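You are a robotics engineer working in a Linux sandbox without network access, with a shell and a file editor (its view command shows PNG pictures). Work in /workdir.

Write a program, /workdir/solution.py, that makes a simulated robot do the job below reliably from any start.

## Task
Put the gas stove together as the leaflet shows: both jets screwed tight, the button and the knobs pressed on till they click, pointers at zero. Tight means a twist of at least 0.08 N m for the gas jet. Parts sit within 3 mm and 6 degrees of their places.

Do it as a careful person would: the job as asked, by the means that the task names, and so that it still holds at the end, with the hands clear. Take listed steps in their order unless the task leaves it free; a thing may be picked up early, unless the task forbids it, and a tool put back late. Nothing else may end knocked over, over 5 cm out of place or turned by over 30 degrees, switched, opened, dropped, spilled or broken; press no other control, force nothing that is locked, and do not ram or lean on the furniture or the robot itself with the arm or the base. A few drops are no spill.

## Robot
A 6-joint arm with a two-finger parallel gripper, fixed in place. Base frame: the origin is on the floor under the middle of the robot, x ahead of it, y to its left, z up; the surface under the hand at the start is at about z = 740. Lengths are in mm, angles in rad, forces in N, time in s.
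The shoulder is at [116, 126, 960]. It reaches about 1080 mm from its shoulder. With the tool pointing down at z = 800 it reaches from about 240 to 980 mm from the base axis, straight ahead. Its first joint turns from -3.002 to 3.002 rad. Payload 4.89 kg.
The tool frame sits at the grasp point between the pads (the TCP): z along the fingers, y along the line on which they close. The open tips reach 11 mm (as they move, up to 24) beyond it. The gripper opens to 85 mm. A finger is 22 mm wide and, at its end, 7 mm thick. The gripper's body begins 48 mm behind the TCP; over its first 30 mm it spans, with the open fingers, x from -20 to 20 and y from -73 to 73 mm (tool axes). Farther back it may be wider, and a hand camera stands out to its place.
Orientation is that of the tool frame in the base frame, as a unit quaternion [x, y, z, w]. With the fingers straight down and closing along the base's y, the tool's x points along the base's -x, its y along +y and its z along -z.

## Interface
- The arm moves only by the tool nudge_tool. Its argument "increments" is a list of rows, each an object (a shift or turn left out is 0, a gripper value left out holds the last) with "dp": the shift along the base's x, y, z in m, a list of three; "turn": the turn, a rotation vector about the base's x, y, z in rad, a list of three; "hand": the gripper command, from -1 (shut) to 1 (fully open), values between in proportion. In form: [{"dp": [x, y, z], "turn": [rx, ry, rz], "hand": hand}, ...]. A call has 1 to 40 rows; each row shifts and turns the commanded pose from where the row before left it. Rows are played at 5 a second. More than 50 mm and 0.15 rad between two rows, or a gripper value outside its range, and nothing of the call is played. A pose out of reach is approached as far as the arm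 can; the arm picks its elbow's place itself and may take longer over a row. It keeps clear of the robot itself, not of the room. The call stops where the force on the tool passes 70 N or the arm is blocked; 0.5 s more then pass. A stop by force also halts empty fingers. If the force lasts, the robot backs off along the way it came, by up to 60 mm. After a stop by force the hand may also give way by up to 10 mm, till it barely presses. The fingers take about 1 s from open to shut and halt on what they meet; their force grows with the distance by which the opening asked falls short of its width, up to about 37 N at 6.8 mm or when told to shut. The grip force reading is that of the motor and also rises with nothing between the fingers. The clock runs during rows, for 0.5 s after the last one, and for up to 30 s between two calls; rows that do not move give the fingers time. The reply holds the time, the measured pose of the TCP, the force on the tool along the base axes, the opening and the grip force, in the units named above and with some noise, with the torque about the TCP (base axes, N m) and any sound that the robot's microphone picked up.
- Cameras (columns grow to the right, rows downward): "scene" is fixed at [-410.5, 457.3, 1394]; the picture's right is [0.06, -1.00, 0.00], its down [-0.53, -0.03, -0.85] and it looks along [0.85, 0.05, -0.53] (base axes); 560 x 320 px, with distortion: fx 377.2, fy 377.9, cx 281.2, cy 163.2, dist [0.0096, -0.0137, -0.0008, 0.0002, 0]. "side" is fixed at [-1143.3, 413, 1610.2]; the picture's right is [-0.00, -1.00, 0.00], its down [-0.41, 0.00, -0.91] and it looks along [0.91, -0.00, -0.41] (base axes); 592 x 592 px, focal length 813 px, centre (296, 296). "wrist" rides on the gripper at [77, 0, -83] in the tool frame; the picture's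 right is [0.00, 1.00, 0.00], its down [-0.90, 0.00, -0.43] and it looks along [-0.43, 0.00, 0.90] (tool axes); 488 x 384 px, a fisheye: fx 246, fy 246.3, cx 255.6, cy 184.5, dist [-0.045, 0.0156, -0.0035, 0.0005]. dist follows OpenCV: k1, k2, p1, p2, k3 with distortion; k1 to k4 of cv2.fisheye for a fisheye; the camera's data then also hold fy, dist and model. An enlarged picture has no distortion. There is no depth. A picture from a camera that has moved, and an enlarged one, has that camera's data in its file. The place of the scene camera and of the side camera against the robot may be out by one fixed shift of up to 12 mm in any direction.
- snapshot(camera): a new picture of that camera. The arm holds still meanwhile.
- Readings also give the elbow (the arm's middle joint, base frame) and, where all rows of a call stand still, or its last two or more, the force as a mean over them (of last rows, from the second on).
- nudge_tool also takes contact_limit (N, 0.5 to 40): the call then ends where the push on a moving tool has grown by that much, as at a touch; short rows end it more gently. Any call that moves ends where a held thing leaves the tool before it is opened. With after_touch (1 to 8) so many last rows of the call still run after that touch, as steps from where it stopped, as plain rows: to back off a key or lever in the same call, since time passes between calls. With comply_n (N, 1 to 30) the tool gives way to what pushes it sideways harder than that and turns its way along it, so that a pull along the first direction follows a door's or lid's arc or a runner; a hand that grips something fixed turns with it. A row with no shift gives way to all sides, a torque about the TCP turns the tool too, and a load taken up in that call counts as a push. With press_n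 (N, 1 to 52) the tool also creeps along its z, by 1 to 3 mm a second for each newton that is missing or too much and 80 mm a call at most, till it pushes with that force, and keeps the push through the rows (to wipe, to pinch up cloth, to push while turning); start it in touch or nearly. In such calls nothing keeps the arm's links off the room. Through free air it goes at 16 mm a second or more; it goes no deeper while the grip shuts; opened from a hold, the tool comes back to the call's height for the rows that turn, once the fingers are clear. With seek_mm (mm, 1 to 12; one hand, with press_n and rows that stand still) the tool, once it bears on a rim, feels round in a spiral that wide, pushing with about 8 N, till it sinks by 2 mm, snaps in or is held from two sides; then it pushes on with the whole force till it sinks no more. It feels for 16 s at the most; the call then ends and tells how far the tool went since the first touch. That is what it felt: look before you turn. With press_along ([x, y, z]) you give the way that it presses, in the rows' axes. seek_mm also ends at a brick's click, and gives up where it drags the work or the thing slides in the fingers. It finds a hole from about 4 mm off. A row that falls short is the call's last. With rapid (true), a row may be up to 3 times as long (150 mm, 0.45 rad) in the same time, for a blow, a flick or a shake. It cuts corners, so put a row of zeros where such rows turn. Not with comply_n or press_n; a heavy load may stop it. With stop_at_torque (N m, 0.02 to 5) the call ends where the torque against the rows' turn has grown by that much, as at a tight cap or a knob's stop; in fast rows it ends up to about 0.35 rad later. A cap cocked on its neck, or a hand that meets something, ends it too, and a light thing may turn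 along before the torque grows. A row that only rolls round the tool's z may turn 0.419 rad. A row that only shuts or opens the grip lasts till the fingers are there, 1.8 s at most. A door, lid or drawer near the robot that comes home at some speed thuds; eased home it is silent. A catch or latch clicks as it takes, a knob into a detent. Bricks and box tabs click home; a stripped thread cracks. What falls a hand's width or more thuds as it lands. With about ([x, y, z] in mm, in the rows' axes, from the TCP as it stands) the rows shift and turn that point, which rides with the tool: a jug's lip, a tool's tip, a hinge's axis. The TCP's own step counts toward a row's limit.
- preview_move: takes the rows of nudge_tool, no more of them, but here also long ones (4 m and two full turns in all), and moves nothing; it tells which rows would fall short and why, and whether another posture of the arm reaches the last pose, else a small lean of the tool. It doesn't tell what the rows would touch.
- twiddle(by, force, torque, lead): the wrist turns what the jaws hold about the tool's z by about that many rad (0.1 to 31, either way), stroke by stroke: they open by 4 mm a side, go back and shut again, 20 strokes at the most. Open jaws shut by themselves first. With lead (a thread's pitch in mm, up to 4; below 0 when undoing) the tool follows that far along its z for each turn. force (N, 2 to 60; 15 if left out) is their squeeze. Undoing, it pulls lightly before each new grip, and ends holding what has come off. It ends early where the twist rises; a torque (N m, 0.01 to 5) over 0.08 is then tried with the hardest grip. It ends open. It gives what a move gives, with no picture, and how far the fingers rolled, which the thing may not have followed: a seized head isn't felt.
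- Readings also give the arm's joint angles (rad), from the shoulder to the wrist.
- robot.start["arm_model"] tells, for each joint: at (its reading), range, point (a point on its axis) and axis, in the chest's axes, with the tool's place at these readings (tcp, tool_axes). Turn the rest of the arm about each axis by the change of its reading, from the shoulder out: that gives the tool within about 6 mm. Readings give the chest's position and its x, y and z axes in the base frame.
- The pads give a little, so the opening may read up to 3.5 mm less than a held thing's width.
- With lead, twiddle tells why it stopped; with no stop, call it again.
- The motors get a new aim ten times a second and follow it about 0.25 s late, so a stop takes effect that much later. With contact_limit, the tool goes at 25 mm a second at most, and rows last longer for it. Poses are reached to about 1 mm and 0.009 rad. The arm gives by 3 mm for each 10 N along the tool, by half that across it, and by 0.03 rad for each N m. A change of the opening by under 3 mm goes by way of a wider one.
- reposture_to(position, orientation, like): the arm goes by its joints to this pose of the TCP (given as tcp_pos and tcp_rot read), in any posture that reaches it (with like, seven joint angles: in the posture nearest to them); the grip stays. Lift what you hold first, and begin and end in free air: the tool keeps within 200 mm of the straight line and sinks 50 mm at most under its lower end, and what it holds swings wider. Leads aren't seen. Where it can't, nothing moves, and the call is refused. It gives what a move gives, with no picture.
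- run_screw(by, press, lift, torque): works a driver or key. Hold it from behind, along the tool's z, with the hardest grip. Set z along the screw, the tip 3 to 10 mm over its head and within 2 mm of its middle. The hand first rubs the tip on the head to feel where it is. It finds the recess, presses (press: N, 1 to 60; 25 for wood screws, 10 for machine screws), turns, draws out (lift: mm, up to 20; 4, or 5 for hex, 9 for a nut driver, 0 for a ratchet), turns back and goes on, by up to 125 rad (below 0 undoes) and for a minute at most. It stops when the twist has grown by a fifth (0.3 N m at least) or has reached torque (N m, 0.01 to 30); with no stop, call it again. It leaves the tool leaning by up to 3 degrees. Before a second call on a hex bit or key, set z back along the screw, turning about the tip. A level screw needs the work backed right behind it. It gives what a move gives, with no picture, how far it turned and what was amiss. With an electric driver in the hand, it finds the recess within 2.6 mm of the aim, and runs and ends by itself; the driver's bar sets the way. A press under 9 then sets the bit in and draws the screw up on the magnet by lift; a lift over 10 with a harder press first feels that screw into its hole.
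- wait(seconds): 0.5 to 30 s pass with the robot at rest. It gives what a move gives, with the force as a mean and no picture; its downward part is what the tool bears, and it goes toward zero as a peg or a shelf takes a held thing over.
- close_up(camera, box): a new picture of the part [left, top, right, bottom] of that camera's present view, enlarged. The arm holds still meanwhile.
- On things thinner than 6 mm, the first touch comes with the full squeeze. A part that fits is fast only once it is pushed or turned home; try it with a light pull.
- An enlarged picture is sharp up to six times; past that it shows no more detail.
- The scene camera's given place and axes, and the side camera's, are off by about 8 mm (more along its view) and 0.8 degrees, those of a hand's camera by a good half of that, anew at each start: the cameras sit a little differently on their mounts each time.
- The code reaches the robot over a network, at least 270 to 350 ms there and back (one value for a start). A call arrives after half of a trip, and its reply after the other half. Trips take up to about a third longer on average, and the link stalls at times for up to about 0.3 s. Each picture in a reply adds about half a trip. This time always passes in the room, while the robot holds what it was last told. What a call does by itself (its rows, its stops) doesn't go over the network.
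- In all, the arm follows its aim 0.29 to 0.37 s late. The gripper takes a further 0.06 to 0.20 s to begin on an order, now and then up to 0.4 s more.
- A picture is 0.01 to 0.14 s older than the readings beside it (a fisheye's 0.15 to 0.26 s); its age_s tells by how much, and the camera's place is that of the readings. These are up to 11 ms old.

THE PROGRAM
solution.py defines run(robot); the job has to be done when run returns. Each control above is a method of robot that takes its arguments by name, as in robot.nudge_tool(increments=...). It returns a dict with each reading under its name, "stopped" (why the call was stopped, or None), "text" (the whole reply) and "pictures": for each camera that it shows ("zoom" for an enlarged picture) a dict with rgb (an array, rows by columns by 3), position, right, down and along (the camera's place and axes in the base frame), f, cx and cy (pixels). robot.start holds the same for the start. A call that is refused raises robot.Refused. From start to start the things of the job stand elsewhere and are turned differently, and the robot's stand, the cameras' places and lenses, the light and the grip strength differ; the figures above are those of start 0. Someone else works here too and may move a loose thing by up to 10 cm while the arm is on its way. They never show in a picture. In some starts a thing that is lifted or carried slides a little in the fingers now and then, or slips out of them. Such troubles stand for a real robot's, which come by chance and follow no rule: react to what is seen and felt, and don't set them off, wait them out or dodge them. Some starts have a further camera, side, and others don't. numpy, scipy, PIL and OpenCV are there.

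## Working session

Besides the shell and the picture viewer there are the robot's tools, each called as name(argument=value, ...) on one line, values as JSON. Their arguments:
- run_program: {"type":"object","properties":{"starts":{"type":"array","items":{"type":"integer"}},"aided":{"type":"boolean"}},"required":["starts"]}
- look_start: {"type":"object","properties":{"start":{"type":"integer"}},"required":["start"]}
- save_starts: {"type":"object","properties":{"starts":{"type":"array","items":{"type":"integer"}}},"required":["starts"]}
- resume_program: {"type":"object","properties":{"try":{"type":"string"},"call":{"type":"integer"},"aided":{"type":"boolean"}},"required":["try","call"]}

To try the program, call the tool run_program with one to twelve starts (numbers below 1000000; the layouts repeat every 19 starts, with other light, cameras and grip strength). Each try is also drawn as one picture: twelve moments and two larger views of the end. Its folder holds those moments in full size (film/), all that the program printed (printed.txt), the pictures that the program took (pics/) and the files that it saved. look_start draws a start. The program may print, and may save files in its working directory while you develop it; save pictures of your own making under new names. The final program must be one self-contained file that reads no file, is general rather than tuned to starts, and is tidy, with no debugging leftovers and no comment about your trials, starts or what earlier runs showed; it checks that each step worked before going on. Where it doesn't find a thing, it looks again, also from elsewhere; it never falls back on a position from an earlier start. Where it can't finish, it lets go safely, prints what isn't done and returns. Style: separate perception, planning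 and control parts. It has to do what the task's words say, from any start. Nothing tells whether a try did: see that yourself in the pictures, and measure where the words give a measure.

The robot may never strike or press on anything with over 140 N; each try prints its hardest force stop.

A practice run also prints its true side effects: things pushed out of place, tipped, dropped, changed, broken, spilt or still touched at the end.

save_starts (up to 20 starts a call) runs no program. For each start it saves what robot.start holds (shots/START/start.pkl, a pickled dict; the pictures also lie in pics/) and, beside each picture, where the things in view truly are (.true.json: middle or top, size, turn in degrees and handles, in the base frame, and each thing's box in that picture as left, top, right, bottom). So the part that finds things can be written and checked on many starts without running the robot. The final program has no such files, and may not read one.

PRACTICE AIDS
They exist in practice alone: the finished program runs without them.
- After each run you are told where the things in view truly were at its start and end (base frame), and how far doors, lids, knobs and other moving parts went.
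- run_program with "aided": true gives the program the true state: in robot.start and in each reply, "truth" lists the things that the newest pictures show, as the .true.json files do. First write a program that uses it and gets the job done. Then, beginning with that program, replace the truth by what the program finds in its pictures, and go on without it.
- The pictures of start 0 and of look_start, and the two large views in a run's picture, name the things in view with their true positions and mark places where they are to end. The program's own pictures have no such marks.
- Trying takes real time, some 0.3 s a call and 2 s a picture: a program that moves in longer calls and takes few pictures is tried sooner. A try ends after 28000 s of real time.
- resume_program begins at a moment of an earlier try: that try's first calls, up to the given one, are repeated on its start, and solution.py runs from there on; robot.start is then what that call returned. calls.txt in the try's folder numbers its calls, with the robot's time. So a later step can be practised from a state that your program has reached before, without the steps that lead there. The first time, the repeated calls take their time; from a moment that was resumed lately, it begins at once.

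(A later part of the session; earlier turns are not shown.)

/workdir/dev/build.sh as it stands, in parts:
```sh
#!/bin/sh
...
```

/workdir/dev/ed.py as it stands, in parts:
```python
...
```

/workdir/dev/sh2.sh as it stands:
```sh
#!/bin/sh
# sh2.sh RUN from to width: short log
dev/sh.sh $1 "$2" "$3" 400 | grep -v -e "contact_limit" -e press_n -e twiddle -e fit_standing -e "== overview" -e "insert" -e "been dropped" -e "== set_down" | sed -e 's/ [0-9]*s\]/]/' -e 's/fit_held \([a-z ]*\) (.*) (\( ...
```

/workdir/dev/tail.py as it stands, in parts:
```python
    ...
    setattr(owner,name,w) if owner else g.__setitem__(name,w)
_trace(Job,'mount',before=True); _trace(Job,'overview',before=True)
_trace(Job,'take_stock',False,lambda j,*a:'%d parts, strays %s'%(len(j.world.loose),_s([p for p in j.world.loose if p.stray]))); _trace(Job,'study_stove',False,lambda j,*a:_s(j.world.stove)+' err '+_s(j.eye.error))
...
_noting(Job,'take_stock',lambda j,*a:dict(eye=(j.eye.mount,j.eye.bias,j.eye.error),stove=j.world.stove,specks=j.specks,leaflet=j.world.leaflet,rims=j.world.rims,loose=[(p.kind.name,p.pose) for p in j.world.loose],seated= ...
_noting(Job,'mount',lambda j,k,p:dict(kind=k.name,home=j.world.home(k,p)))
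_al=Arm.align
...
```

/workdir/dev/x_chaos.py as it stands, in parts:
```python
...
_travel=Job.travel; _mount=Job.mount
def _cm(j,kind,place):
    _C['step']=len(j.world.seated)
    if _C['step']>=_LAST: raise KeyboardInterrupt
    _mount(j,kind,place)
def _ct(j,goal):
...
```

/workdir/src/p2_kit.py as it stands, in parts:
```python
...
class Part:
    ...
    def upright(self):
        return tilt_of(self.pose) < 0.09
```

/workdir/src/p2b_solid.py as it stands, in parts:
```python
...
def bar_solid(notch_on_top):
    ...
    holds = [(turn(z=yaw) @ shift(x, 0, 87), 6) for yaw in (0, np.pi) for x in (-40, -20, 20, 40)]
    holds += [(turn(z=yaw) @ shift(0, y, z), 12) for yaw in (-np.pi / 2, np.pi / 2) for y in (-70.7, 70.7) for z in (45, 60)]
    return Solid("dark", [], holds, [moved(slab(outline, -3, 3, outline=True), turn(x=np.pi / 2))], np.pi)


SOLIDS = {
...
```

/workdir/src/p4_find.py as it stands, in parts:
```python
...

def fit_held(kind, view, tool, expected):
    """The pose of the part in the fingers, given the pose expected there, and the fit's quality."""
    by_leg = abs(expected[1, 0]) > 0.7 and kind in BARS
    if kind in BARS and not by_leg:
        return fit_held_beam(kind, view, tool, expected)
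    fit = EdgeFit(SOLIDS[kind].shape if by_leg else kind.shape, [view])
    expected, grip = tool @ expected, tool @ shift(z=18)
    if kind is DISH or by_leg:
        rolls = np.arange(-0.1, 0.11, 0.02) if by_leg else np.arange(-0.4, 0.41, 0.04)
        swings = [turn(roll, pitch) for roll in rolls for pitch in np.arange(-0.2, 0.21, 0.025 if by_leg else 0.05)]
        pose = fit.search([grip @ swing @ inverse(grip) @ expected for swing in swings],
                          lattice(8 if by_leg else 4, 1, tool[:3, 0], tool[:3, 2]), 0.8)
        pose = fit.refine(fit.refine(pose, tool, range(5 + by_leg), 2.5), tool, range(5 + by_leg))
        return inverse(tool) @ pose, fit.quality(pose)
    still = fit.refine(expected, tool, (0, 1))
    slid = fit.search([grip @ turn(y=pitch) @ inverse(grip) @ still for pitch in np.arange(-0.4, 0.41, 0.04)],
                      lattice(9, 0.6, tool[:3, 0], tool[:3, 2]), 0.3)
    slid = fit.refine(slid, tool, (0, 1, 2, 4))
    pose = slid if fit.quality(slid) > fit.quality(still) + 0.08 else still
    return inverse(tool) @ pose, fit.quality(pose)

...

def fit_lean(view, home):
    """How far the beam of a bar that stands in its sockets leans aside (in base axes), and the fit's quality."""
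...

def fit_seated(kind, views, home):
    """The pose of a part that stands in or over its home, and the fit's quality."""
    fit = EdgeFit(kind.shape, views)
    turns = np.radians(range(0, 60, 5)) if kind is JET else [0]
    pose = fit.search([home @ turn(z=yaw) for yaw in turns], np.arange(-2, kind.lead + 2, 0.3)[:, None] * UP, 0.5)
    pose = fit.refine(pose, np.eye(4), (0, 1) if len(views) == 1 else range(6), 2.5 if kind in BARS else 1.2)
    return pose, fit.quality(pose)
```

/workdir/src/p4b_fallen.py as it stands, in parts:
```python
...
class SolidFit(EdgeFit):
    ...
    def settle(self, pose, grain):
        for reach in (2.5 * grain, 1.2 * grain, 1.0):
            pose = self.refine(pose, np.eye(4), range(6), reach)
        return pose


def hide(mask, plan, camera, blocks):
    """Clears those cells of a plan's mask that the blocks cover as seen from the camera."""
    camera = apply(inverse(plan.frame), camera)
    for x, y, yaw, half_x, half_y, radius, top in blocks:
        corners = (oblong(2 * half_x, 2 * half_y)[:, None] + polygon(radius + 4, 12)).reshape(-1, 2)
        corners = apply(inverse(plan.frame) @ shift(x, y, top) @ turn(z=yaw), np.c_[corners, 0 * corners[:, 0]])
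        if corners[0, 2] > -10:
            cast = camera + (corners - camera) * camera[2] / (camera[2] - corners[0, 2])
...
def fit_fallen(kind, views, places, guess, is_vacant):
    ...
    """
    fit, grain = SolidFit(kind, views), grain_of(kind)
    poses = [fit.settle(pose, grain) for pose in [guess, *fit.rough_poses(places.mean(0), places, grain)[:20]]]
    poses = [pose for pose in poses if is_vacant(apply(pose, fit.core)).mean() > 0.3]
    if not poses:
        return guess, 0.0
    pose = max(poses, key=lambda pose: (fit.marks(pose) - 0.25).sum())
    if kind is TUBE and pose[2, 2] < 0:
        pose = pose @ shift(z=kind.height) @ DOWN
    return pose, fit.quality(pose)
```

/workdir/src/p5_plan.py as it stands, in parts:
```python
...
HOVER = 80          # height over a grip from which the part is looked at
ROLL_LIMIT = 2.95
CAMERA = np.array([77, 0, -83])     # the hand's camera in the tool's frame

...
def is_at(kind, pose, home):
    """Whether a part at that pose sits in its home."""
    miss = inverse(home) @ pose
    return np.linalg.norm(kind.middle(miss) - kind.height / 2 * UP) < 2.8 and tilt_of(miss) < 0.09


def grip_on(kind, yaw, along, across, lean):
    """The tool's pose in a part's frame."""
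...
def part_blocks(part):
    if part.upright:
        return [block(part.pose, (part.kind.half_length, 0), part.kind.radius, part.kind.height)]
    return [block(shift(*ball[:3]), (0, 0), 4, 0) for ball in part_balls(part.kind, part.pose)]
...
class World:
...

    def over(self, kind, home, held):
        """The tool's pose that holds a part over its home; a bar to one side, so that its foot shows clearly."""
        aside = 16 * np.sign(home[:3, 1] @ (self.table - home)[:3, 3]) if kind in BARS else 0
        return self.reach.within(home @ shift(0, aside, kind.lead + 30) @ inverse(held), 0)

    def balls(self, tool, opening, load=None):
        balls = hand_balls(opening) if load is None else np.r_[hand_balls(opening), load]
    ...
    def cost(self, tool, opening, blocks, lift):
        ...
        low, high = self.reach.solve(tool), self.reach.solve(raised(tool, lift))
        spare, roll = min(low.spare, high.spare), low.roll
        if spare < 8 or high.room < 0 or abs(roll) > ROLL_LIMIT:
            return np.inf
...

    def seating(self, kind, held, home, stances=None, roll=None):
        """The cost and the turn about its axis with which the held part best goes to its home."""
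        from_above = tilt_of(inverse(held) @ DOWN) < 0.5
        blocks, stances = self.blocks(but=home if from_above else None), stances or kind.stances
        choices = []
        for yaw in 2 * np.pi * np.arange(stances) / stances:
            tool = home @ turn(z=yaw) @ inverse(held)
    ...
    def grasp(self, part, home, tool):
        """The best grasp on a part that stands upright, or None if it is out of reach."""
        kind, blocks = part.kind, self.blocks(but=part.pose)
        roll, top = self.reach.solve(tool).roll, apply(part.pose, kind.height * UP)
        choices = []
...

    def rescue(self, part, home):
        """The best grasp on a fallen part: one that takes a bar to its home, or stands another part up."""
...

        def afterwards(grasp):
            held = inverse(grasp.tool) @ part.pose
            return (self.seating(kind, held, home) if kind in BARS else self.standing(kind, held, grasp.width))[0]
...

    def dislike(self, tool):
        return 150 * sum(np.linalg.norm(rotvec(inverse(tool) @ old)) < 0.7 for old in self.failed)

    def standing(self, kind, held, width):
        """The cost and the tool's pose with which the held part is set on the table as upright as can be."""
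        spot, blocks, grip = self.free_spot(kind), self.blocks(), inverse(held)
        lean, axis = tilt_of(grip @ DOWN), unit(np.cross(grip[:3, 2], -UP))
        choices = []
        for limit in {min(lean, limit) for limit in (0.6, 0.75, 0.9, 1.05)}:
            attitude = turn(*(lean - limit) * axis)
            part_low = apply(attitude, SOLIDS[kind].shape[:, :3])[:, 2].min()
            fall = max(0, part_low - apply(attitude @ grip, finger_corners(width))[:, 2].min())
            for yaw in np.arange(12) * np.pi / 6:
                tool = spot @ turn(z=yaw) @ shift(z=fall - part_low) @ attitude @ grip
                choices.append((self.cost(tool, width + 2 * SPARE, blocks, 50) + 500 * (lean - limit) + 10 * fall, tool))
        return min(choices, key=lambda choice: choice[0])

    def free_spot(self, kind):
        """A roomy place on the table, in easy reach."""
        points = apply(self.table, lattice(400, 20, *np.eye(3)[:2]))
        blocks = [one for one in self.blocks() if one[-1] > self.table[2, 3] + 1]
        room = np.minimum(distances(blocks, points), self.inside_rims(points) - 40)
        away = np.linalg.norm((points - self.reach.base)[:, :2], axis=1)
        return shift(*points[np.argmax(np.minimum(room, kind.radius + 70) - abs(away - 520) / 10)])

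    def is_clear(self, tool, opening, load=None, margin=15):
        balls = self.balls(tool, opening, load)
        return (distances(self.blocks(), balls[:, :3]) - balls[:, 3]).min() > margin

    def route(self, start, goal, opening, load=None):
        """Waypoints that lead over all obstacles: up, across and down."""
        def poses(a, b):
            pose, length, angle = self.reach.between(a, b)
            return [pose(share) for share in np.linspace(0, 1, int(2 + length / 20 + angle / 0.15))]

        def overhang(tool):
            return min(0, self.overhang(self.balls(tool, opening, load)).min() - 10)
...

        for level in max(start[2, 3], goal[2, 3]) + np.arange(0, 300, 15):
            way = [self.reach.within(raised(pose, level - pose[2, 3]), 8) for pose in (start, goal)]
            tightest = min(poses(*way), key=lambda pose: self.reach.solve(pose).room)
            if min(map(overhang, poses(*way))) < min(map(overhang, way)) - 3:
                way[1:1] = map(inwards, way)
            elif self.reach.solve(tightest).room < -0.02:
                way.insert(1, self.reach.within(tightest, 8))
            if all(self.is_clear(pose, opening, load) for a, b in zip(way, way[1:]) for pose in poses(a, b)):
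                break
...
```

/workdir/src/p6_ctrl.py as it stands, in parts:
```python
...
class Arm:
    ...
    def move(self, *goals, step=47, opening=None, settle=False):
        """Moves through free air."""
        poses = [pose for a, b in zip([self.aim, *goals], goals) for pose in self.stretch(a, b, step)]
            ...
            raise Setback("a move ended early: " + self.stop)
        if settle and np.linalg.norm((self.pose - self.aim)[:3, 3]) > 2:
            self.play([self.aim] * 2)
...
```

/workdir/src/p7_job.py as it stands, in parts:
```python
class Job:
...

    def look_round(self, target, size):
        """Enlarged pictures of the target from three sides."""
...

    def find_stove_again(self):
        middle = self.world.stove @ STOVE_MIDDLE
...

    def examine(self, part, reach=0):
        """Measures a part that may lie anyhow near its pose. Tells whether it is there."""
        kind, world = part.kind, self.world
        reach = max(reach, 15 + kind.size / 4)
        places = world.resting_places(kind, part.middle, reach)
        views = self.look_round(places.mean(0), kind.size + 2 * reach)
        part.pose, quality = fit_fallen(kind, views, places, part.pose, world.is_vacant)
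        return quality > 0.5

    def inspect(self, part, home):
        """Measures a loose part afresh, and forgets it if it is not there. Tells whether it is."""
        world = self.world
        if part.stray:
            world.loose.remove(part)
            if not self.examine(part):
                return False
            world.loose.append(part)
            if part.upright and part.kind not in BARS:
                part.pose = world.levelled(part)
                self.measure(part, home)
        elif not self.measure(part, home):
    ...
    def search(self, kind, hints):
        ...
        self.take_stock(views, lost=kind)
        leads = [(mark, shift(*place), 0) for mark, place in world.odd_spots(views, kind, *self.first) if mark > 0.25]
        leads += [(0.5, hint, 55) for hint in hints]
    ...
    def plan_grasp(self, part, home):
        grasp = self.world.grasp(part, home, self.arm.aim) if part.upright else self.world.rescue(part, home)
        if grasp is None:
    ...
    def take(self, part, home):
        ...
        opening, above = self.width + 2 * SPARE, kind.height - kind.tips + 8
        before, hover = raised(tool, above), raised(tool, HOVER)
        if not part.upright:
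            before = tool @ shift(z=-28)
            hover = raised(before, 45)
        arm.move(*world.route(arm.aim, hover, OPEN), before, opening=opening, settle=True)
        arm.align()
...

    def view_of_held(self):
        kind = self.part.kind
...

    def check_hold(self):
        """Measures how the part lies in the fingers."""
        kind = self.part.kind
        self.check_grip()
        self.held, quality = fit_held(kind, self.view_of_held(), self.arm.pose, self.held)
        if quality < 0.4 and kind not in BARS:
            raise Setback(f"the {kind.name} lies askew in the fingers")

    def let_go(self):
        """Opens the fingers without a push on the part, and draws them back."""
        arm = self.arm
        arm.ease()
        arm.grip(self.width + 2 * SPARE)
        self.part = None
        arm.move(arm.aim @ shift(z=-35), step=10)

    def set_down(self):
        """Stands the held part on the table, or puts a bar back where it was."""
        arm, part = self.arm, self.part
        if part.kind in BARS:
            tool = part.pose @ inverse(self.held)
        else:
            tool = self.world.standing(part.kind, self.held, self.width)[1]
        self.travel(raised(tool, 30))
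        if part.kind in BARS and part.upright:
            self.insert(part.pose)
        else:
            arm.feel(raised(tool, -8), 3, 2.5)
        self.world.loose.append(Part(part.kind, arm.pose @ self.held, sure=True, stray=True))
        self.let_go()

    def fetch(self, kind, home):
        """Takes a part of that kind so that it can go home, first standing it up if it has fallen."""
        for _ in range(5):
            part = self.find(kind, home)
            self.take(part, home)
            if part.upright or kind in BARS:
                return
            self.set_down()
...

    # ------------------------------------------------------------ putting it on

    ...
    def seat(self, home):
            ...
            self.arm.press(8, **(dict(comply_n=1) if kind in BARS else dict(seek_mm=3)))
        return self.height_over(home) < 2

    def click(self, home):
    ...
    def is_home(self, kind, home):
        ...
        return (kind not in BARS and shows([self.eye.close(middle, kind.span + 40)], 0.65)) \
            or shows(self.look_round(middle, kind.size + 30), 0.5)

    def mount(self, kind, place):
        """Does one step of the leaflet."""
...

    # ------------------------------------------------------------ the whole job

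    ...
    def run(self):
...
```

```bash
cd /workdir; cat > /tmp/e1.py <<'E'
exec(open('/workdir/dev/ed.py').read())
# ---- kit
sub('p2_kit.py','''        return tilt_of(self.pose) < 0.09''','''        return tilt_of(self.pose) < (0.3 if self.kind in BARS else 0.09)''')
sub('p2b_solid.py','''for y in (-70.7, 70.7) for z in (45, 60)]
''','''for y in (-70.7, 70.7)
              for z in (25, 45, 60)]
    holds += [(shift(x, 0, 86.5) @ turn(x=roll), 17) for roll in (-np.pi / 2, np.pi / 2) for x in (-20, 20)]
''')
# ---- perception
between('p4_find.py','def fit_held(kind','def fit_lean(','''def fit_held(kind, view, tool, expected):
    """The pose of the part in the fingers, given the pose expected there, and the fit's quality."""
    fit = EdgeFit(kind.shape, [view])
    expected, grip = tool @ expected, tool @ shift(z=18)
    if kind is DISH:
        swings = [turn(roll, pitch) for roll in np.arange(-0.4, 0.41, 0.04) for pitch in np.arange(-0.2, 0.21, 0.05)]
        pose = fit.search([grip @ swing @ inverse(grip) @ expected for swing in swings],
                          lattice(4, 1, tool[:3, 0], tool[:3, 2]), 0.8)
        pose = fit.refine(fit.refine(pose, tool, range(5), 2.5), tool, range(5))
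        return inverse(tool) @ pose, fit.quality(pose)
    still = fit.refine(expected, tool, (0, 1))
    slid = fit.search([grip @ turn(y=pitch) @ inverse(grip) @ still for pitch in np.arange(-0.4, 0.41, 0.04)],
                      lattice(9, 0.6, tool[:3, 0], tool[:3, 2]), 0.3)
    slid = fit.refine(slid, tool, (0, 1, 2, 4))
    pose = slid if fit.quality(slid) > fit.quality(still) + 0.08 else still
    return inverse(tool) @ pose, fit.quality(pose)


''')
between('p4_find.py','def fit_seated(',None,'''def fit_seated(kind, views, home):
    """The pose of a part that stands in or over its home, and the fit's quality."""
    fit = EdgeFit(SOLIDS[kind].shape if kind in BARS else kind.shape, views)
    turns = [turn(z=yaw) for yaw in np.radians(range(0, 60, 5) if kind is JET else [0])]
    if kind in BARS:
        turns = [turn(x=lean) for lean in np.arange(-0.12, 0.121, 0.015)]
    pose = fit.search([home @ one for one in turns], np.arange(-2, kind.lead + 2, 0.3)[:, None] * UP, 0.5)
    pose = fit.refine(pose, np.eye(4), (0, 1) if len(views) == 1 else range(6), 2.5 if kind in BARS else 1.2)
    return pose, fit.quality(pose)
''')
sub('p4b_fallen.py','''range(6), reach)
        return pose
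''','''range(6), reach)
        return pose

    def polish(self, pose):
        """The best fit that is only a little shifted from that pose."""
        span = self.kind.size / 15
        return self.settle(self.search([pose], lattice(span, span / 7, *np.eye(3)), 0.7), 1)

    def support(self, pose):
        return (self.marks(pose) - 0.25).sum()
''')
between('p4b_fallen.py','''    fit, grain = SolidFit(kind, views), grain_of(kind)''','''    if kind is TUBE and''','''    fit, grain = SolidFit(kind, views), grain_of(kind)
    poses = [fit.polish(guess)]
    if kind not in BARS or fit.quality(poses[0]) < 0.64:
        poses += [fit.settle(pose, grain) for pose in [guess, *fit.rough_poses(places.mean(0), places, grain)[:20]]]
        poses += [fit.polish(pose) for pose in sorted(poses, key=fit.support)[-4:]]
    poses = [pose for pose in poses if is_vacant(apply(pose, fit.core)).mean() > 0.3]
    if not poses:
        return guess, 0.0
    pose = max(poses, key=fit.support)
''')
# ---- planning
sub('p5_plan.py','''ROLL_LIMIT = 2.95
''','''RETREAT = 35        # how far the fingers are drawn back from a part that they let go
ROLL_LIMIT = 2.95
LEAN_LIMIT = 1.15
''')
sub('p5_plan.py','''    miss = inverse(home) @ pose
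    return np.linalg.norm(kind.middle(miss) - kind.height / 2 * UP) < 2.8 and tilt_of(miss) < 0.09''',
'''    miss = inverse(home) @ pose
    if kind in BARS:    # it may lean aside in its sockets until the other bar crosses it
        feet = np.outer((-1, 1), (kind.half_length, 0, 0))
        return np.linalg.norm(apply(miss, feet) - feet, axis=1).max() < 4 and tilt_of(miss) < 0.14
    return np.linalg.norm(kind.middle(miss) - kind.height / 2 * UP) < 2.8 and tilt_of(miss) < 0.09''')
sub('p5_plan.py','''    if part.upright:
        return [block(part.pose''','''    if tilt_of(part.pose) < 0.09:
        return [block(part.pose''')
between('p5_plan.py','''    def over(self''','''    def balls(''','''    def over(self, kind, home, held):
        """The tool's pose that holds a part over its home."""
        return self.reach.within(home @ shift(z=kind.lead + 30) @ inverse(held), 0)

''')
sub('p5_plan.py','''        spare, roll = min(low.spare, high.spare), low.roll
        if spare < 8 or high.room < 0 or abs(roll) > ROLL_LIMIT:''','''        spare, roll = min(low.spare, high.spare), low.roll
        if spare < 8 or high.room < 0 or abs(roll) > ROLL_LIMIT or tilt_of(tool @ DOWN) > LEAN_LIMIT:''')
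sub('p5_plan.py','''        from_above = tilt_of(inverse(held) @ DOWN) < 0.5
        blocks, stances = self.blocks(but=home if from_above else None), stances or kind.stances
        choices = []
        for yaw in 2 * np.pi * np.arange(stances) / stances:''','''        blocks, choices = self.blocks(but=home), []
        for yaw in 2 * np.pi * np.arange(kind.stances) / kind.stances:''')
sub('p5_plan.py','def seating(self, kind, held, home, stances=None, roll=None)','def seating(self, kind, held, home, roll=None)')
sub('p5_plan.py','self.blocks(but=part.pose)\n','self.blocks(but=part.pose, without=part)\n')
between('p5_plan.py','''    def rescue(self''','''        kind, blocks = part.kind''','''    def rescue(self, part):
        """The best grasp with which to stand a fallen part up, or None if it is out of reach."""
''')
between('p5_plan.py','''
        def afterwards(grasp)''','''    def dislike''','''        return cheapest(choices, lambda grasp: self.standing(kind, inverse(grasp.tool) @ part.pose, grasp.width)[0])

''')
between('p5_plan.py','''    def standing(self''','''    def free_spot''','''    def standing(self, kind, held, width):
        """The cost and the tool's pose with which the held part is set on the table, as upright as can be."""
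        blocks, grip, choices = self.blocks(), inverse(held), []
        for cost, pose in self.bar_rests() if kind in BARS else self.rests(kind, grip):
            part_low = apply(pose, SOLIDS[kind].shape[:, :3])[:, 2].min()
            low = min(part_low, apply(pose @ grip, finger_corners(width))[:, 2].min())
            tool = raised(pose @ grip, self.table[2, 3] - low)
            choices.append((cost + 10 * (part_low - low) + self.cost(tool, width + 2 * SPARE, blocks, 60), tool))
        return min(choices, key=lambda choice: choice[0])

    def rests(self, kind, grip):
        """Costs and poses on a free spot that leave a part tilted no more than the hand's lean calls for."""
        spot, lean, axis = self.free_spot(kind), tilt_of(grip @ DOWN), unit(np.cross(grip[:3, 2], -UP))
        return [(500 * (lean - limit), spot @ turn(z=yaw) @ turn(*(lean - limit) * axis))
                for limit in {min(lean, limit) for limit in (0.6, 0.75, 0.9, 1.05)} for yaw in np.arange(12) * np.pi / 6]

    def bar_rests(self):
        """Costs and poses of a bar that leans against the stove's front or ends, or else lies on a free spot."""
        foot, (length, depth) = self.stove @ STOVE_MIDDLE @ shift(z=-STOVE_HEIGHT), STOVE_HALF + 13
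        sides = [turn(z=np.pi) @ shift(x, depth) for x in (-90, -45, 0, 45, 90)]
        sides += [turn(z=yaw) @ shift(0, length) for yaw in (-np.pi / 2, np.pi / 2)]
        others = [one for part in self.loose for one in part_blocks(part)] + self.racks + self.leaflet_blocks()
        rests = []
        for side in sides:
            poses = [foot @ side @ turn(x=0.1) @ turn(z=yaw) for yaw in (0, np.pi)]
            regrip = min(self.cost(pose @ grip_on(LOWER_BAR, 0, 0, 0, 0), 18, self.blocks(), 115) for pose in poses)
            room = distances(others, part_balls(LOWER_BAR, poses[0])[:, :3]).min(initial=99) if others else 99
            rests += [(regrip + 2 * max(0, 25 - room) ** 2, pose) for pose in poses if room > 6]
        spot = self.free_spot(LOWER_BAR)
        return rests + [(500, spot @ turn(z=yaw) @ turn(x=roll) @ shift(z=-LOWER_BAR.height / 2))
                        for yaw in np.arange(6) * np.pi / 3 for roll in (-np.pi / 2, np.pi / 2)]

''')
sub('p5_plan.py','kind.radius + 70)','kind.size / 2 + 65)')
sub('p5_plan.py','''        for level in max(start''','''        def round_the_robot(a, b, depth=3):
            tightest = min(poses(a, b), key=lambda pose: self.reach.solve(pose).room)
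            if depth == 0 or self.reach.solve(tightest).room > -0.02:
                return [b]
            via = self.reach.within(tightest, 8)
            return round_the_robot(a, via, depth - 1) + round_the_robot(via, b, depth - 1)

        for level in max(start''')
between('p5_plan.py','''            tightest = min(poses(*way)''','''            if all(self.is_clear''','''            if min(map(overhang, poses(*way))) < min(map(overhang, way)) - 3:
                way[1:1] = map(inwards, way)
            way[1:] = [pose for a, b in zip(way, way[1:]) for pose in round_the_robot(a, b)]
''')
# ---- control
between('p6_ctrl.py','''        """Moves through free air."""''','''        if settle and''','''        """Moves through free air. Where the arm cannot follow, it goes back the way it came."""
        start = self.aim
        poses = [pose for a, b in zip([start, *goals], goals) for pose in self.stretch(a, b, step)]
        if not self.play(poses + [goals[-1]] * (3 if settle else 1), opening):
            reason = self.stop
            if "reach" in reason and poses:
                reached = np.argmin([np.abs((pose - self.pose) * [300, 300, 300, 1]).sum() for pose in poses])
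                back = [start, *poses][:max(1, reached)][::-1]
                self.play(self.stretch(self.aim, back[0], 20) + back)
            raise Setback("a move ended early: " + reason)
''')
between('p7_job.py','''    def look_round(''','''    def find_stove_again''','''    def look_round(self, part, target, size):
        """Enlarged pictures from three sides of a part near the target; a standing bar is seen from its flank."""
        table, flank = self.world.table, part.pose[:3, 1]
        yaws = yaw_of(table) + np.pi + 2.1 * np.arange(3)
        if part.kind in BARS and part.upright:
            x, y, _ = flank * np.sign(flank @ (table - part.pose)[:3, 3])
            yaws = np.arctan2(y, x) + np.array([-0.9, 0.9, np.pi])
        return [self.look_at(target, size, UP + 0.7 * side, np.clip(1.4 * size, 220, 330)) for side in outward(yaws)]

''')
between('p7_job.py','''    def examine(''','''    def inspect(''','''    def examine(self, part, reach=0):
        """Measures a part that may lie anyhow within reach of its pose, until it shows where it was last found.

        Tells whether it is there.
        """
        kind, world = part.kind, self.world
        for _ in range(4):
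            before = part.middle
            places = world.resting_places(kind, before, max(reach, 12 + kind.size / 5))
            target = places.mean(0) if reach else before
            views = self.look_round(part, target, kind.size + 2 * max(reach, 25))
            part.pose, quality = fit_fallen(kind, views, places, part.pose, world.is_vacant)
            if quality < 0.48:
                break
            if reach == 0 and np.linalg.norm(part.middle - before) < 12:
                return quality > 0.56
            reach = 0
        return False

''')
sub('p7_job.py','''shift(*place), 0) for mark''','''shift(*place), 15 + kind.size / 4)
                 for mark''')
sub('p7_job.py','self.world.rescue(part, home)','self.world.rescue(part)')
sub('p7_job.py','''        before, hover = raised(tool, above), raised(tool, HOVER)
        if not part.upright:
            before = tool @ shift(z=-28)
            hover = raised(before, 45)
        arm.move(*world.route(arm.aim, hover, OPEN), before,''','''        before = shift(*above * part.pose[:3, 2]) @ tool if part.upright else tool @ shift(z=-28)
        hover = raised(before, HOVER - above if part.upright else 45)
        arm.move(*world.route(arm.aim, hover, OPEN), before,''')
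between('p7_job.py','''    def view_of_held(''','''    # ------------------------------------------------------------ putting it on''','''    def check_hold(self):
        """Measures how the part lies in the fingers; a bar shows only edge-on there."""
        kind = self.part.kind
        self.check_grip()
        if kind not in BARS:
            view = self.eye.close(kind.middle(self.arm.pose @ self.held), kind.span + 25)
            self.held, quality = fit_held(kind, view, self.arm.pose, self.held)
            if quality < 0.4:
                raise Setback(f"the {kind.name} lies askew in the fingers")

    def let_go(self):
        """Opens the fingers without a push on the part, and draws them back."""
        arm = self.arm
        self.part = None
        arm.ease()
        arm.grip(self.width + 2 * SPARE)
        arm.move(arm.reach.within(arm.aim @ shift(z=-RETREAT), 3), step=10)

    def set_down(self):
        """Stands the held part on the table; a bar is leant against the stove."""
        arm, kind = self.arm, self.part.kind
        tool = self.world.standing(kind, self.held, self.width)[1]
        self.travel(raised(tool, 60))
        arm.feel(raised(tool, -8), 3, 2.5)
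        self.world.loose.append(Part(kind, arm.pose @ self.held, sure=True, stray=True))
        self.let_go()

    def fetch(self, kind, home):
        """Takes a part of that kind so that it can go home, first standing it up if it has fallen."""
        for _ in range(5):
            part = self.find(kind, home)
            self.take(part, home)
            if part.upright:
                return
            self.set_down()
        raise Setback(f"the {kind.name} does not stand up")

''')
sub('p7_job.py','''        return self.height_over(home) < 2
''','''        return self.height_over(home) < (7 if kind in BARS else 2)
''')
sub('p7_job.py','self.look_round(middle, kind.size + 30)','self.look_round(Part(kind, home), middle, kind.size + 30)')
between('p7_job.py','''    def mount(self''','''    # ------------------------------------------------------------ the whole job''','''    def put_on(self, kind, place):
        """Fetches a part, brings it to its place on the stove and fastens it there."""
        arm, world = self.arm, self.world
        self.fetch(kind, world.home(kind, place))
        fasten = {JET: self.screw, KNOB: self.click, BUTTON: self.click}.get(kind, self.seat)
        for _ in range(2):
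            yaw = world.seating(kind, self.held, world.home(kind, place), roll=-2.6 if kind is JET else None)[1]
            stance = place @ turn(z=yaw)
            self.travel(world.over(kind, world.home(kind, stance), self.held))
            self.check_stove()
            self.check_hold()
            if fasten(world.home(kind, stance)):
                break
        else:
            raise Setback(f"the {kind.name} does not go home")
        world.seated.append((kind, place))
        self.let_go()
        arm.move(arm.reach.within(raised(arm.aim, 45), 8), opening=OPEN, settle=True)

    def mount(self, step):
        """Does that step of the leaflet and checks it."""
        world, (kind, place) = self.world, STEPS[step]
        if len(world.seated) == step:
            self.put_on(kind, place)
        home = world.home(kind, place)
        if not self.is_home(kind, home):
            world.seated.pop()
            world.loose.append(Part(kind, home, sure=True, stray=True))
            raise Setback(f"the {kind.name} does not sit in its place")
        world.failed.clear()

''')
sub('p7_job.py','''            for kind, place in STEPS:
                if not self.persist(self.mount, kind, place):''','''            for step in range(len(STEPS)):
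                if not self.persist(self.mount, step):''')
# ---- dev
sub('dev/tail.py',"_trace(Job,'mount',before=True)","_trace(Job,'put_on',before=True)")
sub('dev/tail.py',"_noting(Job,'mount',","_noting(Job,'put_on',")
sub('dev/x_chaos.py',"def _cm(j,kind,place):\n    _C['step']=len(j.world.seated)","def _cm(j,step):\n    _C['step']=step")
sub('dev/x_chaos.py',"_mount(j,kind,place)","_mount(j,step)")
E
python3 /tmp/e1.py; sed -i 's/== mount \[a-z \]/== put_on [a-z ]/' dev/sh2.sh; cat dev/sh.sh; grep -n "mount" dev/ev.py; python3 - <<'E'
import sys; sys.path.insert(0,'/workdir/dev')
from lib import *
for run,cs in (('019_start0',(472,508)),('019_start11',(518,))):
    L=log(run); eye=eye_of(run); st=notes(run,'take_stock')[0]['stove']
    for c in cs:
        calls=[i for i in range(c-7,c+1) if L[i][2].get('pictures')][-3:]
        views=[view_at(L,i,eye) for i in calls]; home=st@LEFT@turn(z=np.pi/4)
        p,q=fit_seated(LOWER_BAR,views,home); m=inverse(home)@p
        print(calls,m[:3,3].round(1),np.degrees(rotvec(m)).round(1),round(q,2),is_at(LOWER_BAR,p,home))
run='019_start11'
for n in notes(run,'fallen'):
    if 'bar' in n['kind'] and n['call']>550:
        W,views=world_from(n,run); k=KINDS[n['kind']]; t=time.time()
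        p,q=fit_fallen(k,views,W.resting_places(k,n['spot'],55),n['guess'],W.is_vacant)
        print(n['call'],k.middle(n['guess']).round(),k.middle(p).round(),round(np.degrees(tilt_of(p))),round(q,2),round(time.time()-t))
E
```

```text
#!/bin/sh
# sh.sh RUN from-pattern to-pattern
sed -e 's/stopped in row \([0-9]*\): the force on the tool.* |/T\1/' -e 's/stopped in row \([0-9]*\): it sank and bears.* |/SANK/' -e 's/nudge_tool//' -e 's/  */ /g' /workdir/runs/$1/out.txt | grep -v -e "\[\] (.*) 12 ->" -e take_stock | awk -v a="$2" -v b="$3" '$0~a{p=1} b!="" && $0~b{p=0} p' | cut -c1-${4:-150}
3:skip=re.compile(r"fit_|take ->|insert ->|take_stock|study_stove ->|== (recover|overview|mount|set_down)|\{'(contact_limit|press_n)|torque asked|-> True|has slipped out|ended early|does not go home")
7:        l=re.sub(' +',' ',l.strip()); g=re.search(r'== mount ([a-z ]+) ',l)
[466, 469, 472] [-0.6  0.5 -0.2] [2.3 0.  0.2] 0.65 True
[504, 506, 508] [-0.5 -0.6 -0.3] [-5.4 -0.  -0.1] 0.66 True
[514, 516, 518] [ 0.  -0.2 -0.4] [0.1 0.1 0. ] 0.67 True
556 [620. 507. 866.] [607. 542. 772.] 150 0.53 48
564 [606. 541. 771.] [604. 544. 753.] 143 0.49 58
597 [622. 505. 793.] [620. 507. 793.] 2 0.64 53
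660 [808. 376. 795.] [808. 388. 767.] 122 0.68 52
668 [807. 388. 767.] [808. 388. 766.] 121 0.68 0
```

```bash
cd /workdir; sed -i 's/== mount (/== put_on (/; s/|mount|/|put_on|/' dev/ev.py; cat > /tmp/e2.py <<'E'
exec(open('/workdir/dev/ed.py').read())
between('p4b_fallen.py','''        """All ways in which''','''    def rough_poses''','''        """All ways in which the part can be turned about its middle; finer for a bar that stands or lies flat."""
        spins = np.arange(0, self.solid.period or step, step * (2 if self.kind is KNOB else 1))
        turns = [turn(z=yaw) @ turn(y=tilt) @ turn(z=spin)
                 for tilt in np.arange(0, np.pi + step / 2, step) for spin in spins
                 for yaw in np.linspace(0, 2 * np.pi, 1 + int(2 * np.pi * abs(np.sin(tilt)) / step), endpoint=False)]
        if self.kind in BARS:
            turns += [turn(z=yaw) @ turn(x=roll) for roll in (0, np.pi / 2) for yaw in np.arange(0, 2 * np.pi, 0.09)]
        return [one @ shift(z=-self.kind.height / 2) for one in turns]

''')
between('p5_plan.py','''        near = [pose for pose in (part.pose''','''    def levelled''','''        leads = [(15, last)] + [(np.linalg.norm((pose - last)[:2, 3]), pose) for pose in (part.pose, *homes)]
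        return [pose for gap, pose in sorted(leads, key=lambda lead: lead[0]) if gap < 150]

''')
E
python3 /tmp/e2.py;  python3 - <<'E'
import sys; sys.path.insert(0,'/workdir/dev')
from lib import *
run='019_start11'
for n in notes(run,'fallen'):
    if n['call'] in (556,564):
        W,views=world_from(n,run); k=KINDS[n['kind']]; t=time.time()
        p,q=fit_fallen(k,views,W.resting_places(k,n['spot'],55),n['guess'],W.is_vacant)
        print(n['call'],k.middle(n['guess']).round(),k.middle(p).round(),round(np.degrees(tilt_of(p))),round(q,2),round(time.time()-t))
E
tail -c 900 dev/state.py
```

```text
556 [620. 507. 866.] [620. 511. 793.] 3 0.59 62
564 [606. 541. 771.] [604. 544. 753.] 143 0.49 58
i1Od3VxyMCgv9vE/2K2/67a7SDXTAvLcZ2d2zdcf3Uovyx9VfurVH4y1w4F0R2kuzVOcWODZvsi40rrNbKRz53+o3Rdkn79lH1bFZZ+vmJ5u5mqbi+VDBR+71r9y5nG/Xqmcq9ihFJ27e/THZHXDar1rP6jTJ08nAT/BxnQUzk=')))
KINDS={k.name:k for k,_ in STEPS}
def _prepare(j):
    key=np.r_[j.robot.start['tcp_pos'],j.robot.start['pictures']['scene']['position']]
    s=min(_S,key=lambda s:np.linalg.norm(s['key']-key)); assert np.linalg.norm(s['key']-key)<3
    j.start_no=int(s['run'].split('start')[1])
    j.eye.mount,j.eye.bias,j.eye.error=s['eye']; j.set_stove(s['stove']); j.specks=s['specks'].astype(float); w=j.world
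    w.leaflet,w.rims=s['leaflet'],s['rims']; w.loose=[Part(KINDS[n],p) for n,p in s['loose']]
    w.note_racks()
    j.arm.move(raised(j.arm.aim,1060-j.arm.aim[2,3]),opening=OPEN,settle=True)
    if _OVERVIEW: j.first=replace(w,loose=[replace(p) for p in w.loose],seated=[]),j.overview()
_OVERVIEW=True
Job.prepare=_prepare
```

```bash
cd /workdir; cat > dev/c2.py <<'E'
_LAST=99; _SEED=2
_DROP=lambda n,kind: n>=10
E
dev/build.sh dev/state.py dev/x_chaos.py dev/c2.py dev/tail.py; python3 -m pyflakes solution.py 2>/dev/null | head
```

```text
2237 solution.py
```

run_program(starts=[3,9,11,16], aided=true)

```text
start 3: the program ran to its end; ended at 3989 s after 1106 calls; force stops 0; side effects: none; picture: runs/021_start3/film.png
truly, at the start (base frame, mm): gas stove body middle [488.0, 604.0, 775.0], turned -46.0 degrees; drip dish middle [383.0, 857.0, 749.0], turned -43.0 degrees; mixer tube middle [233.0, 624.0, 760.0], turned -48.0 degrees; large flame crown middle [377.0, 432.0, 752.0], turned 49.0 degrees; large burner cap middle [82.0, 697.0, 747.0], turned -165.0 degrees; lower pan bar middle [306.0, 906.0, 793.0], turned 43.0 degrees; upper pan bar middle [279.0, 936.0, 793.0], turned 43.0 degrees; drip dish middle [735.0, 472.0, 749.0], turned -54.0 degrees; mixer tube middle [455.0, 319.0, 760.0], turned 103.0 degrees; small flame crown middle [581.0, 376.0, 752.0], turned -152.0 degrees; small burner cap middle [523.0, 176.0, 747.0], turned 165.0 degrees; lower pan bar middle [775.0, 302.0, 793.0], turned 63.0 degrees; upper pan bar middle [811.0, 284.0, 793.0], turned 63.0 degrees; gas jet middle [149.0, 652.0, 748.0], turned 106.0 degrees; stove knob middle [285.0, 709.0, 753.0], turned -72.0 degrees; gas jet middle [481.0,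 277.0, 748.0], turned 169.0 degrees
truly, at the end (base frame, mm): gas stove body middle [489.0, 604.0, 775.0], turned -46.0 degrees; drip dish middle [435.0, 679.0, 795.0], turned -104.0 degrees; mixer tube middle [435.0, 678.0, 811.0], turned -49.0 degrees; large flame crown middle [435.0, 678.0, 835.0], turned 48.0 degrees; large burner cap middle [436.0, 679.0, 848.0], turned 148.0 degrees; lower pan bar middle [405.0, 419.0, 743.0], turned 133.0 degrees; upper pan bar middle [279.0, 936.0, 793.0], turned 43.0 degrees; drip dish middle [560.0, 549.0, 795.0], turned -26.0 degrees; mixer tube middle [561.0, 549.0, 811.0], turned 132.0 degrees; small flame crown middle [560.0, 549.0, 835.0], turned -78.0 degrees; small burner cap middle [561.0, 549.0, 848.0], turned -150.0 degrees; lower pan bar middle [436.0, 682.0, 833.0], turned 179.0 degrees; upper pan bar middle [811.0, 284.0, 793.0], turned 63.0 degrees; gas jet middle [436.0, 678.0, 811.0], turned -122.0 degrees; stove knob middle [288.0, 706.0, 753.0], turned -59.0 degrees; gas jet middle [561.0, 549.0, 811.0], turned 44.0 degrees

start 9: the program did not end by itself; ended at 17478 s after 3202 calls; force stops 2, the hardest at 91 N; side effects: none; picture: runs/021_start9/film.png
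truly, at the start (base frame, mm): gas stove body middle [586.0, -79.0, 775.0], turned -92.0 degrees; drip dish middle [710.0, 185.0, 749.0], turned -90.0 degrees; mixer tube middle [376.0, -90.0, 760.0], turned -124.0 degrees; large flame crown middle [524.0, 202.0, 752.0], turned 153.0 degrees; large burner cap middle [429.0, 247.0, 747.0], turned -36.0 degrees; lower pan bar middle [745.0, 307.0, 793.0], turned 4.0 degrees; upper pan bar middle [742.0, 347.0, 793.0], turned 4.0 degrees; drip dish middle [687.0, -342.0, 749.0], turned -171.0 degrees; mixer tube middle [717.0, -561.0, 760.0], turned -72.0 degrees; small flame crown middle [515.0, -573.0, 752.0], turned 178.0 degrees; small burner cap middle [260.0, -323.0, 747.0], turned -55.0 degrees; lower pan bar middle [684.0, -438.0, 793.0], turned -3.0 degrees; upper pan bar middle [682.0, -478.0, 793.0], turned -3.0 degrees; gas jet middle [372.0, 93.0, 748.0], turned -37.0 degrees; stove knob middle [611.0, 175.0, 753.0], turned -35.0 degrees; gas jet middle [452.0, -310.0, 748.0], turned 164.0 degrees
truly, at the end (base frame, mm): gas stove body middle [586.0, -79.0, 775.0], turned -92.0 degrees; drip dish middle [603.0, 10.0, 795.0], turned -122.0 degrees; mixer tube middle [603.0, 11.0, 811.0], turned -159.0 degrees; large flame crown middle [603.0, 11.0, 835.0], turned 136.0 degrees; large burner cap middle [603.0, 11.0, 848.0], turned -68.0 degrees; lower pan bar middle [600.0, 8.0, 833.0], turned -47.0 degrees; upper pan bar middle [742.0, 333.0, 794.0], turned 8.0 degrees; drip dish middle [597.0, -169.0, 795.0], turned -178.0 degrees; mixer tube middle [596.0, -169.0, 811.0], turned -44.0 degrees; small flame crown middle [596.0, -169.0, 835.0], turned -154.0 degrees; small burner cap middle [596.0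, -168.0, 848.0], turned 5.0 degrees; lower pan bar middle [564.0, -315.0, 743.0], turned 177.0 degrees; upper pan bar middle [682.0, -478.0, 793.0], turned -3.0 degrees; gas jet middle [603.0, 11.0, 811.0], turned 131.0 degrees; stove knob middle [611.0, 175.0, 753.0], turned -35.0 degrees; gas jet middle [596.0, -169.0, 811.0], turned -9.0 degrees

start 11: the program ran to its end; ended at 4285 s after 1302 calls; force stops 0; side effects: none; picture: runs/021_start11/film.png
truly, at the start (base frame, mm): gas stove body middle [641.0, 66.0, 775.0], turned -89.0 degrees; drip dish middle [715.0, 334.0, 749.0], turned -86.0 degrees; mixer tube middle [409.0, 270.0, 760.0], turned -58.0 degrees; large flame crown middle [304.0, 188.0, 752.0], turned 150.0 degrees; large burner cap middle [542.0, 374.0, 747.0], turned -143.0 degrees; lower pan bar middle [621.0, 465.0, 793.0], turned 3.0 degrees; upper pan bar middle [619.0, 505.0, 793.0], turned 3.0 degrees; drip dish middle [710.0, -194.0, 749.0], turned -89.0 degrees; mixer tube middle [459.0, -62.0, 760.0], turned -83.0 degrees; small flame crown middle [421.0, 195.0, 752.0], turned -122.0 degrees; small burner cap middle [297.0, -318.0, 747.0], turned -143.0 degrees; lower pan bar middle [649.0, -309.0, 793.0], turned 5.0 degrees; upper pan bar middle [652.0, -349.0, 793.0], turned 5.0 degrees; gas jet middle [420.0, 134.0, 748.0], turned 102.0 degrees; stove knob middle [619.0, 350.0, 753.0], turned -78.0 degrees; gas jet middle [415.0, -174.0, 748.0], turned -22.0 degrees
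truly, at the end (base frame, mm): gas stove body middle [641.0, 65.0, 775.0], turned -89.0 degrees; drip dish middle [653.0, 155.0, 795.0], turned -115.0 degrees; mixer tube middle [653.0, 156.0, 811.0], turned -87.0 degrees; large flame crown middle [653.0, 156.0, 835.0], turned 136.0 degrees; large burner cap middle [653.0, 156.0, 848.0], turned 173.0 degrees; lower pan bar middle [653.0, 156.0, 834.0], turned -44.0 degrees; upper pan bar middle [653.0, 156.0, 834.0], turned 46.0 degrees; drip dish middle [657.0, -25.0, 795.0], turned -10.0 degrees; mixer tube middle [657.0, -24.0, 811.0], turned -67.0 degrees; small flame crown middle [657.0, -24.0, 835.0], turned -151.0 degrees; small burner cap middle [658.0, -24.0, 848.0], turned -82.0 degrees; lower pan bar middle [656.0, -25.0, 834.0], turned -44.0 degrees; upper pan bar middle [656.0, -25.0, 834.0], turned -134.0 degrees; gas jet middle [653.0, 155.0, 811.0], turned -161.0 degrees; stove knob middle [672.0, 442.0, 756.0], turned -41.0 degrees; gas jet middle [656.0, -24.0, 811.0], turned 149.0 degrees

start 16: the program ran to its end; ended at 3467 s after 942 calls; force stops 0; side effects: none; picture: runs/021_start16/film.png
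truly, at the start (base frame, mm): gas stove body middle [416.0, 347.0, 775.0], turned -135.0 degrees; drip dish middle [382.0, 609.0, 749.0], turned 40.0 degrees; mixer tube middle [-53.0, 575.0, 760.0], turned -37.0 degrees; large flame crown middle [158.0, 581.0, 752.0], turned -68.0 degrees; large burner cap middle [416.0, 747.0, 747.0], turned -6.0 degrees; lower pan bar middle [196.0, 781.0, 793.0], turned 37.0 degrees; upper pan bar middle [172.0, 813.0, 793.0], turned 37.0 degrees; drip dish middle [494.0, 130.0, 749.0], turned 47.0 degrees; mixer tube middle [602.0, 480.0, 760.0], turned 21.0 degrees; small flame crown middle [686.0, 16.0, 752.0], turned -180.0 degrees; small burner cap middle [551.0, 19.0, 747.0], turned 160.0 degrees; lower pan bar middle [818.0, 317.0, 793.0], turned 62.0 degrees; upper pan bar middle [853.0, 298.0, 793.0], turned 62.0 degrees; gas jet middle [234.0, 398.0, 748.0], turned 170.0 degrees; stove knob middle [263.0, 652.0, 753.0], turned -108.0 degrees; gas jet middle [628.0, 310.0, 748.0], turned 28.0 degrees
truly, at the end (base frame, mm): gas stove body middle [416.0, 346.0, 775.0], turned -135.0 degrees; drip dish middle [489.0, 401.0, 795.0], turned -5.0 degrees; mixer tube middle [362.0, 274.0, 811.0], turned -113.0 degrees; large flame crown middle [489.0, 401.0, 835.0], turned -113.0 degrees; large burner cap middle [489.0, 401.0, 848.0], turned 8.0 degrees; lower pan bar middle [329.0, 547.0, 743.0], turned 58.0 degrees; upper pan bar middle [358.0, 273.0, 833.0], turned -90.0 degrees; drip dish middle [362.0, 274.0, 795.0], turned 77.0 degrees; mixer tube middle [489.0, 400.0, 811.0], turned 35.0 degrees; small flame crown middle [362.0, 273.0, 835.0], turned -135.0 degrees; small burner cap middle [362.0, 273.0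, 848.0], turned -155.0 degrees; lower pan bar middle [489.0, 401.0, 834.0], turned -90.0 degrees; upper pan bar middle [526.0, 394.0, 845.0], turned 3.0 degrees; gas jet middle [362.0, 273.0, 811.0], turned -151.0 degrees; stove knob middle [263.0, 652.0, 753.0], turned -108.0 degrees; stove knob middle [712.0, 355.0, 753.0], turned 18.0 degrees
```

```bash
cd /workdir; cat > dev/sh3.sh <<'E'
#!/bin/sh
# sh3.sh RUN from to width: bar-level log
dev/sh2.sh $1 "$2" "$3" 300 | grep -v -e fit_lean -e odd_spots -e "^\[[0-9]*\] seated" | sed -e 's/ near \[[^]]*\] ->//' -e 's/fallen [a-z ]*/F /' -e 's/, /,/g' -e 's/-> None//' -e 's/\.[0-9] / /g' -e 's/\.[0-9])/)/g' -e 's/ [0-9]*s$//' | cut -c1-${4:-90}
E
chmod +x dev/sh3.sh; dev/sh3.sh 021_start3 "put_on lower" "" | head -120 | paste -sd'|' | fold -w 4000
```

```text
[200] == put_on lower bar |[207] take  w 6 tool (273 876 879 y42 t9)|[207] DROP row 8 of 16|[233] F [309,774,759] t89 q0.81 TRUE d[0,0,-1] t90|[240] F [309,775,759] t90 q0.84 TRUE d[0,1,-1] t90|[240] == put_on lower bar |[249] F [309,774,760] t90 q0.83 TRUE d[0,0,0] t90|[256] take  w 11 tool (269 717 829 y-56 t36)|[266] F [307,552,743] t91 q0.66 TRUE d[-1,-1,0] t90|[272] F [307,552,743] t90 q0.76 TRUE d[-1,-1,0] t90|[279] take  w 12 tool (261 605 808 y44 t34)|[282] {} z 796 F [-0.6,-0.8,1.7] w 0 | stopped in row 1: the held thing left the tool; the|[282] the part has slipped out of the fingers|[283] {} z 810 F [-0.5,-0.3,-0.4] w 0 | stopped in row 4: the held thing left the tool; th|[283] the part has slipped out of the fingers|[284] == put_on lower bar |[290] F [428,420,745] t79 q0.53 TRUE d[-5,-4,2] t90|[296] F [432,424,743] t90 q0.79 TRUE d[-1,0,0] t90|[302] take  w 12 tool (483 374 806 y43 t34)|[312] F [303,551,746] t82 q0.52 TRUE d[-4,-3,3] t90|[320] F [307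,555,745] t87 q0.71 TRUE d[0,1,2] t90|[328] take  w 11 tool (267 614 807 y-136 t17)|[339] F [594,460,798] t154 q0.31 TRUE d[-76,54,55] t90|[339] the lower bar is not where it was seen|[366] take  w 6 tool (771 295 880 y-117 t18)|[371] seat -> True over 0.2|[380] is_home -> True |[380] == put_on lower bar |[431] F [670,406,742] t90 q0.84 TRUE d[0,0,-1] t90|[439] F [670,406,743] t90 q0.84 TRUE d[0,0,0] t90|[447] F [670,406,743] t90 q0.84 TRUE d[0,0,0] t90|[455] take  w 11 tool (676 334 806 y16 t25)|[455] DROP row 24 of 26|[483] F [633,403,742] t89 q0.83 TRUE d[0,0,-1] t90|[491] F [633,403,743] t90 q0.83 TRUE d[0,0,0] t90|[491] == put_on lower bar |[499] F [633,403,743] t90 q0.83 TRUE d[0,0,0] t90|[506] take  w 12 tool (578 357 806 y133 t34)|[516] F [470,476,808] t158 q0.38 TRUE d[59,51,65] t90|[516] the lower bar is not where it was seen|[558] F [410,425,742] t90 q0.82 TRUE d[-1,0,-1] t90|[564] F [410,425,743] t90 q0.88 TRUE d[-1,0,0] t90|[572] F [410,425,743] t90 q0.88 TRUE d[-1,0,0] t90|[578] take  w 12 tool (465 377 807 y35 t34)|[588] F [300,544,743] t90 q0.85 TRUE d[-1,0,0] t90|[595] F [300,544,743] t90 q0.88 TRUE d[-1,0,0] t90|[601] take  w 12 tool (235 579 807 y-134 t25)|[602] {} z 841 F [0.0,-0.7,-0.4] w 0 | stopped in row 5: the held thing left the tool; the|[602] the part has slipped out of the fingers|[627] F [297,528,742] t89 q0.87 TRUE d[-1,0,-1] t90|[633] F [297,528,743] t90 q0.87 TRUE d[-1,0,0] t90|[633] == put_on lower bar |[639] F [297,528,743] t90 q0.87 TRUE d[-1,0,0] t90|[646] take  w 11 tool (248 578 806 y46 t34)|[656] F [423,423,743] t90 q0.74 TRUE d[-1,0,0] t90|[662] F [424,423,743] t90 q0.86 TRUE d[0,0,0] t90|[669] take  w 12 tool (459 358 807 y-135 t25)|[670] {} z 831 F [-0.9,-0.5,0.9] w 0 | stopped in row 6: the held thing left the tool; the|[670] the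 part has slipped out of the fingers|[695] F [408,416,742] t90 q0.86 TRUE d[-1,0,-1] t90|[701] F [408,416,743] t90 q0.87 TRUE d[-1,0,0] t90|[701] == put_on lower bar |[707] F [408,416,743] t90 q0.87 TRUE d[-1,0,0] t90|[713] take  w 12 tool (345 453 806 y45 t34)|[714] {} z 833 F [-1.4,-0.2,0.3] w 0 | stopped in row 9: the held thing left the tool; the|[714] the part has slipped out of the fingers|[739] F [402,411,742] t90 q0.86 TRUE d[-1,0,-1] t90|[746] F [402,411,743] t90 q0.86 TRUE d[-1,0,0] t90|[746] == put_on lower bar |[753] F [402,411,743] t90 q0.86 TRUE d[-1,0,0] t90|[760] take  w 12 tool (462 369 806 y41 t34)|[770] F [303,551,747] t82 q0.52 TRUE d[-5,-4,4] t90|[776] F [308,555,745] t87 q0.68 TRUE d[0,0,2] t90|[782] take  w 12 tool (244 591 806 y-135 t25)|[783] {} z 842 F [-0.4,0.0,-1.3] w 0 | stopped in row 5: the held thing left the tool; the|[783] the part has slipped out of the fingers|[815] F [291,534,743] t90 q0.86 TRUE d[0,0,0] t90|[824] F [291,534,743] t90 q0.88 TRUE d[0,0,0] t90|[824] == put_on lower bar |[832] F [291,534,743] t90 q0.87 TRUE d[0,0,0] t90|[838] take  w 12 tool (242 585 807 y-136 t25)|[849] F [607,424,779] t107 q0.26 TRUE d[-63,29,36] t90|[849] the lower bar is not where i
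t was seen|[904] F [671,396,742] t90 q0.85 TRUE d[1,1,-1] t90|[913] F [671,396,743] t89 q0.87 TRUE d[1,1,0] t90|[922] F [670,395,743] t90 q0.87 TRUE d[0,0,0] t90|[930] take  w 12 tool (626 338 806 y-26 t25)|[940] F [645,432,742] t89 q0.67 TRUE d[0,0,-1] t90|[946] F [645,432,743] t89 q0.76 TRUE d[0,0,0] t90|[953] take  w 11 tool (584 394 807 y134 t25)|[963] F [428,425,743] t90 q0.68 TRUE d[0,0,0] t90|[969] F [428,424,743] t90 q0.82 TRUE d[0,-1,0] t90|[975] take  w 12 tool (478 374 807 y43 t34)|[985] F [354,588,801] t121 q0.31 TRUE d[51,58,58] t90|[985] the lower bar is not where it was seen|[1036] F [303,530,743] t89 q0.83 TRUE d[0,0,0] t90|[1045] F [303,530,743] t90 q0.87 TRUE d[0,0,0] t90|[1054] F [303,530,743] t90 q0.88 TRUE d[0,0,0] t90|[1061] take  w 11 tool (249 580 805 y57 t8)|[1065] the lower bar does not stand up|[1066] == put_on lower bar |[1072] F [137,618,743] t90 q0.88 TRUE d[0,-1,0] t90|[1078] take  w 11 tool (65 633 806 y90 t26)|[1088] F [423,422,743] t90 q0.80 TRUE d[0,0,0] t90|[1094] F [423,423,743] t90 q0.87 TRUE d[0,1,0] t90|[1103] take  w 12 tool (456 357 806 y-136 t26)|[1104] {} z 829 F [-1.2,0.4,0.6] w 0 | stopped in row 5: the held thing left the tool; the|[1104] the part has slipped out of the fingers|[1106] not done: lower bar,upper pan bar,upper pan bar,button,knob,knob
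```

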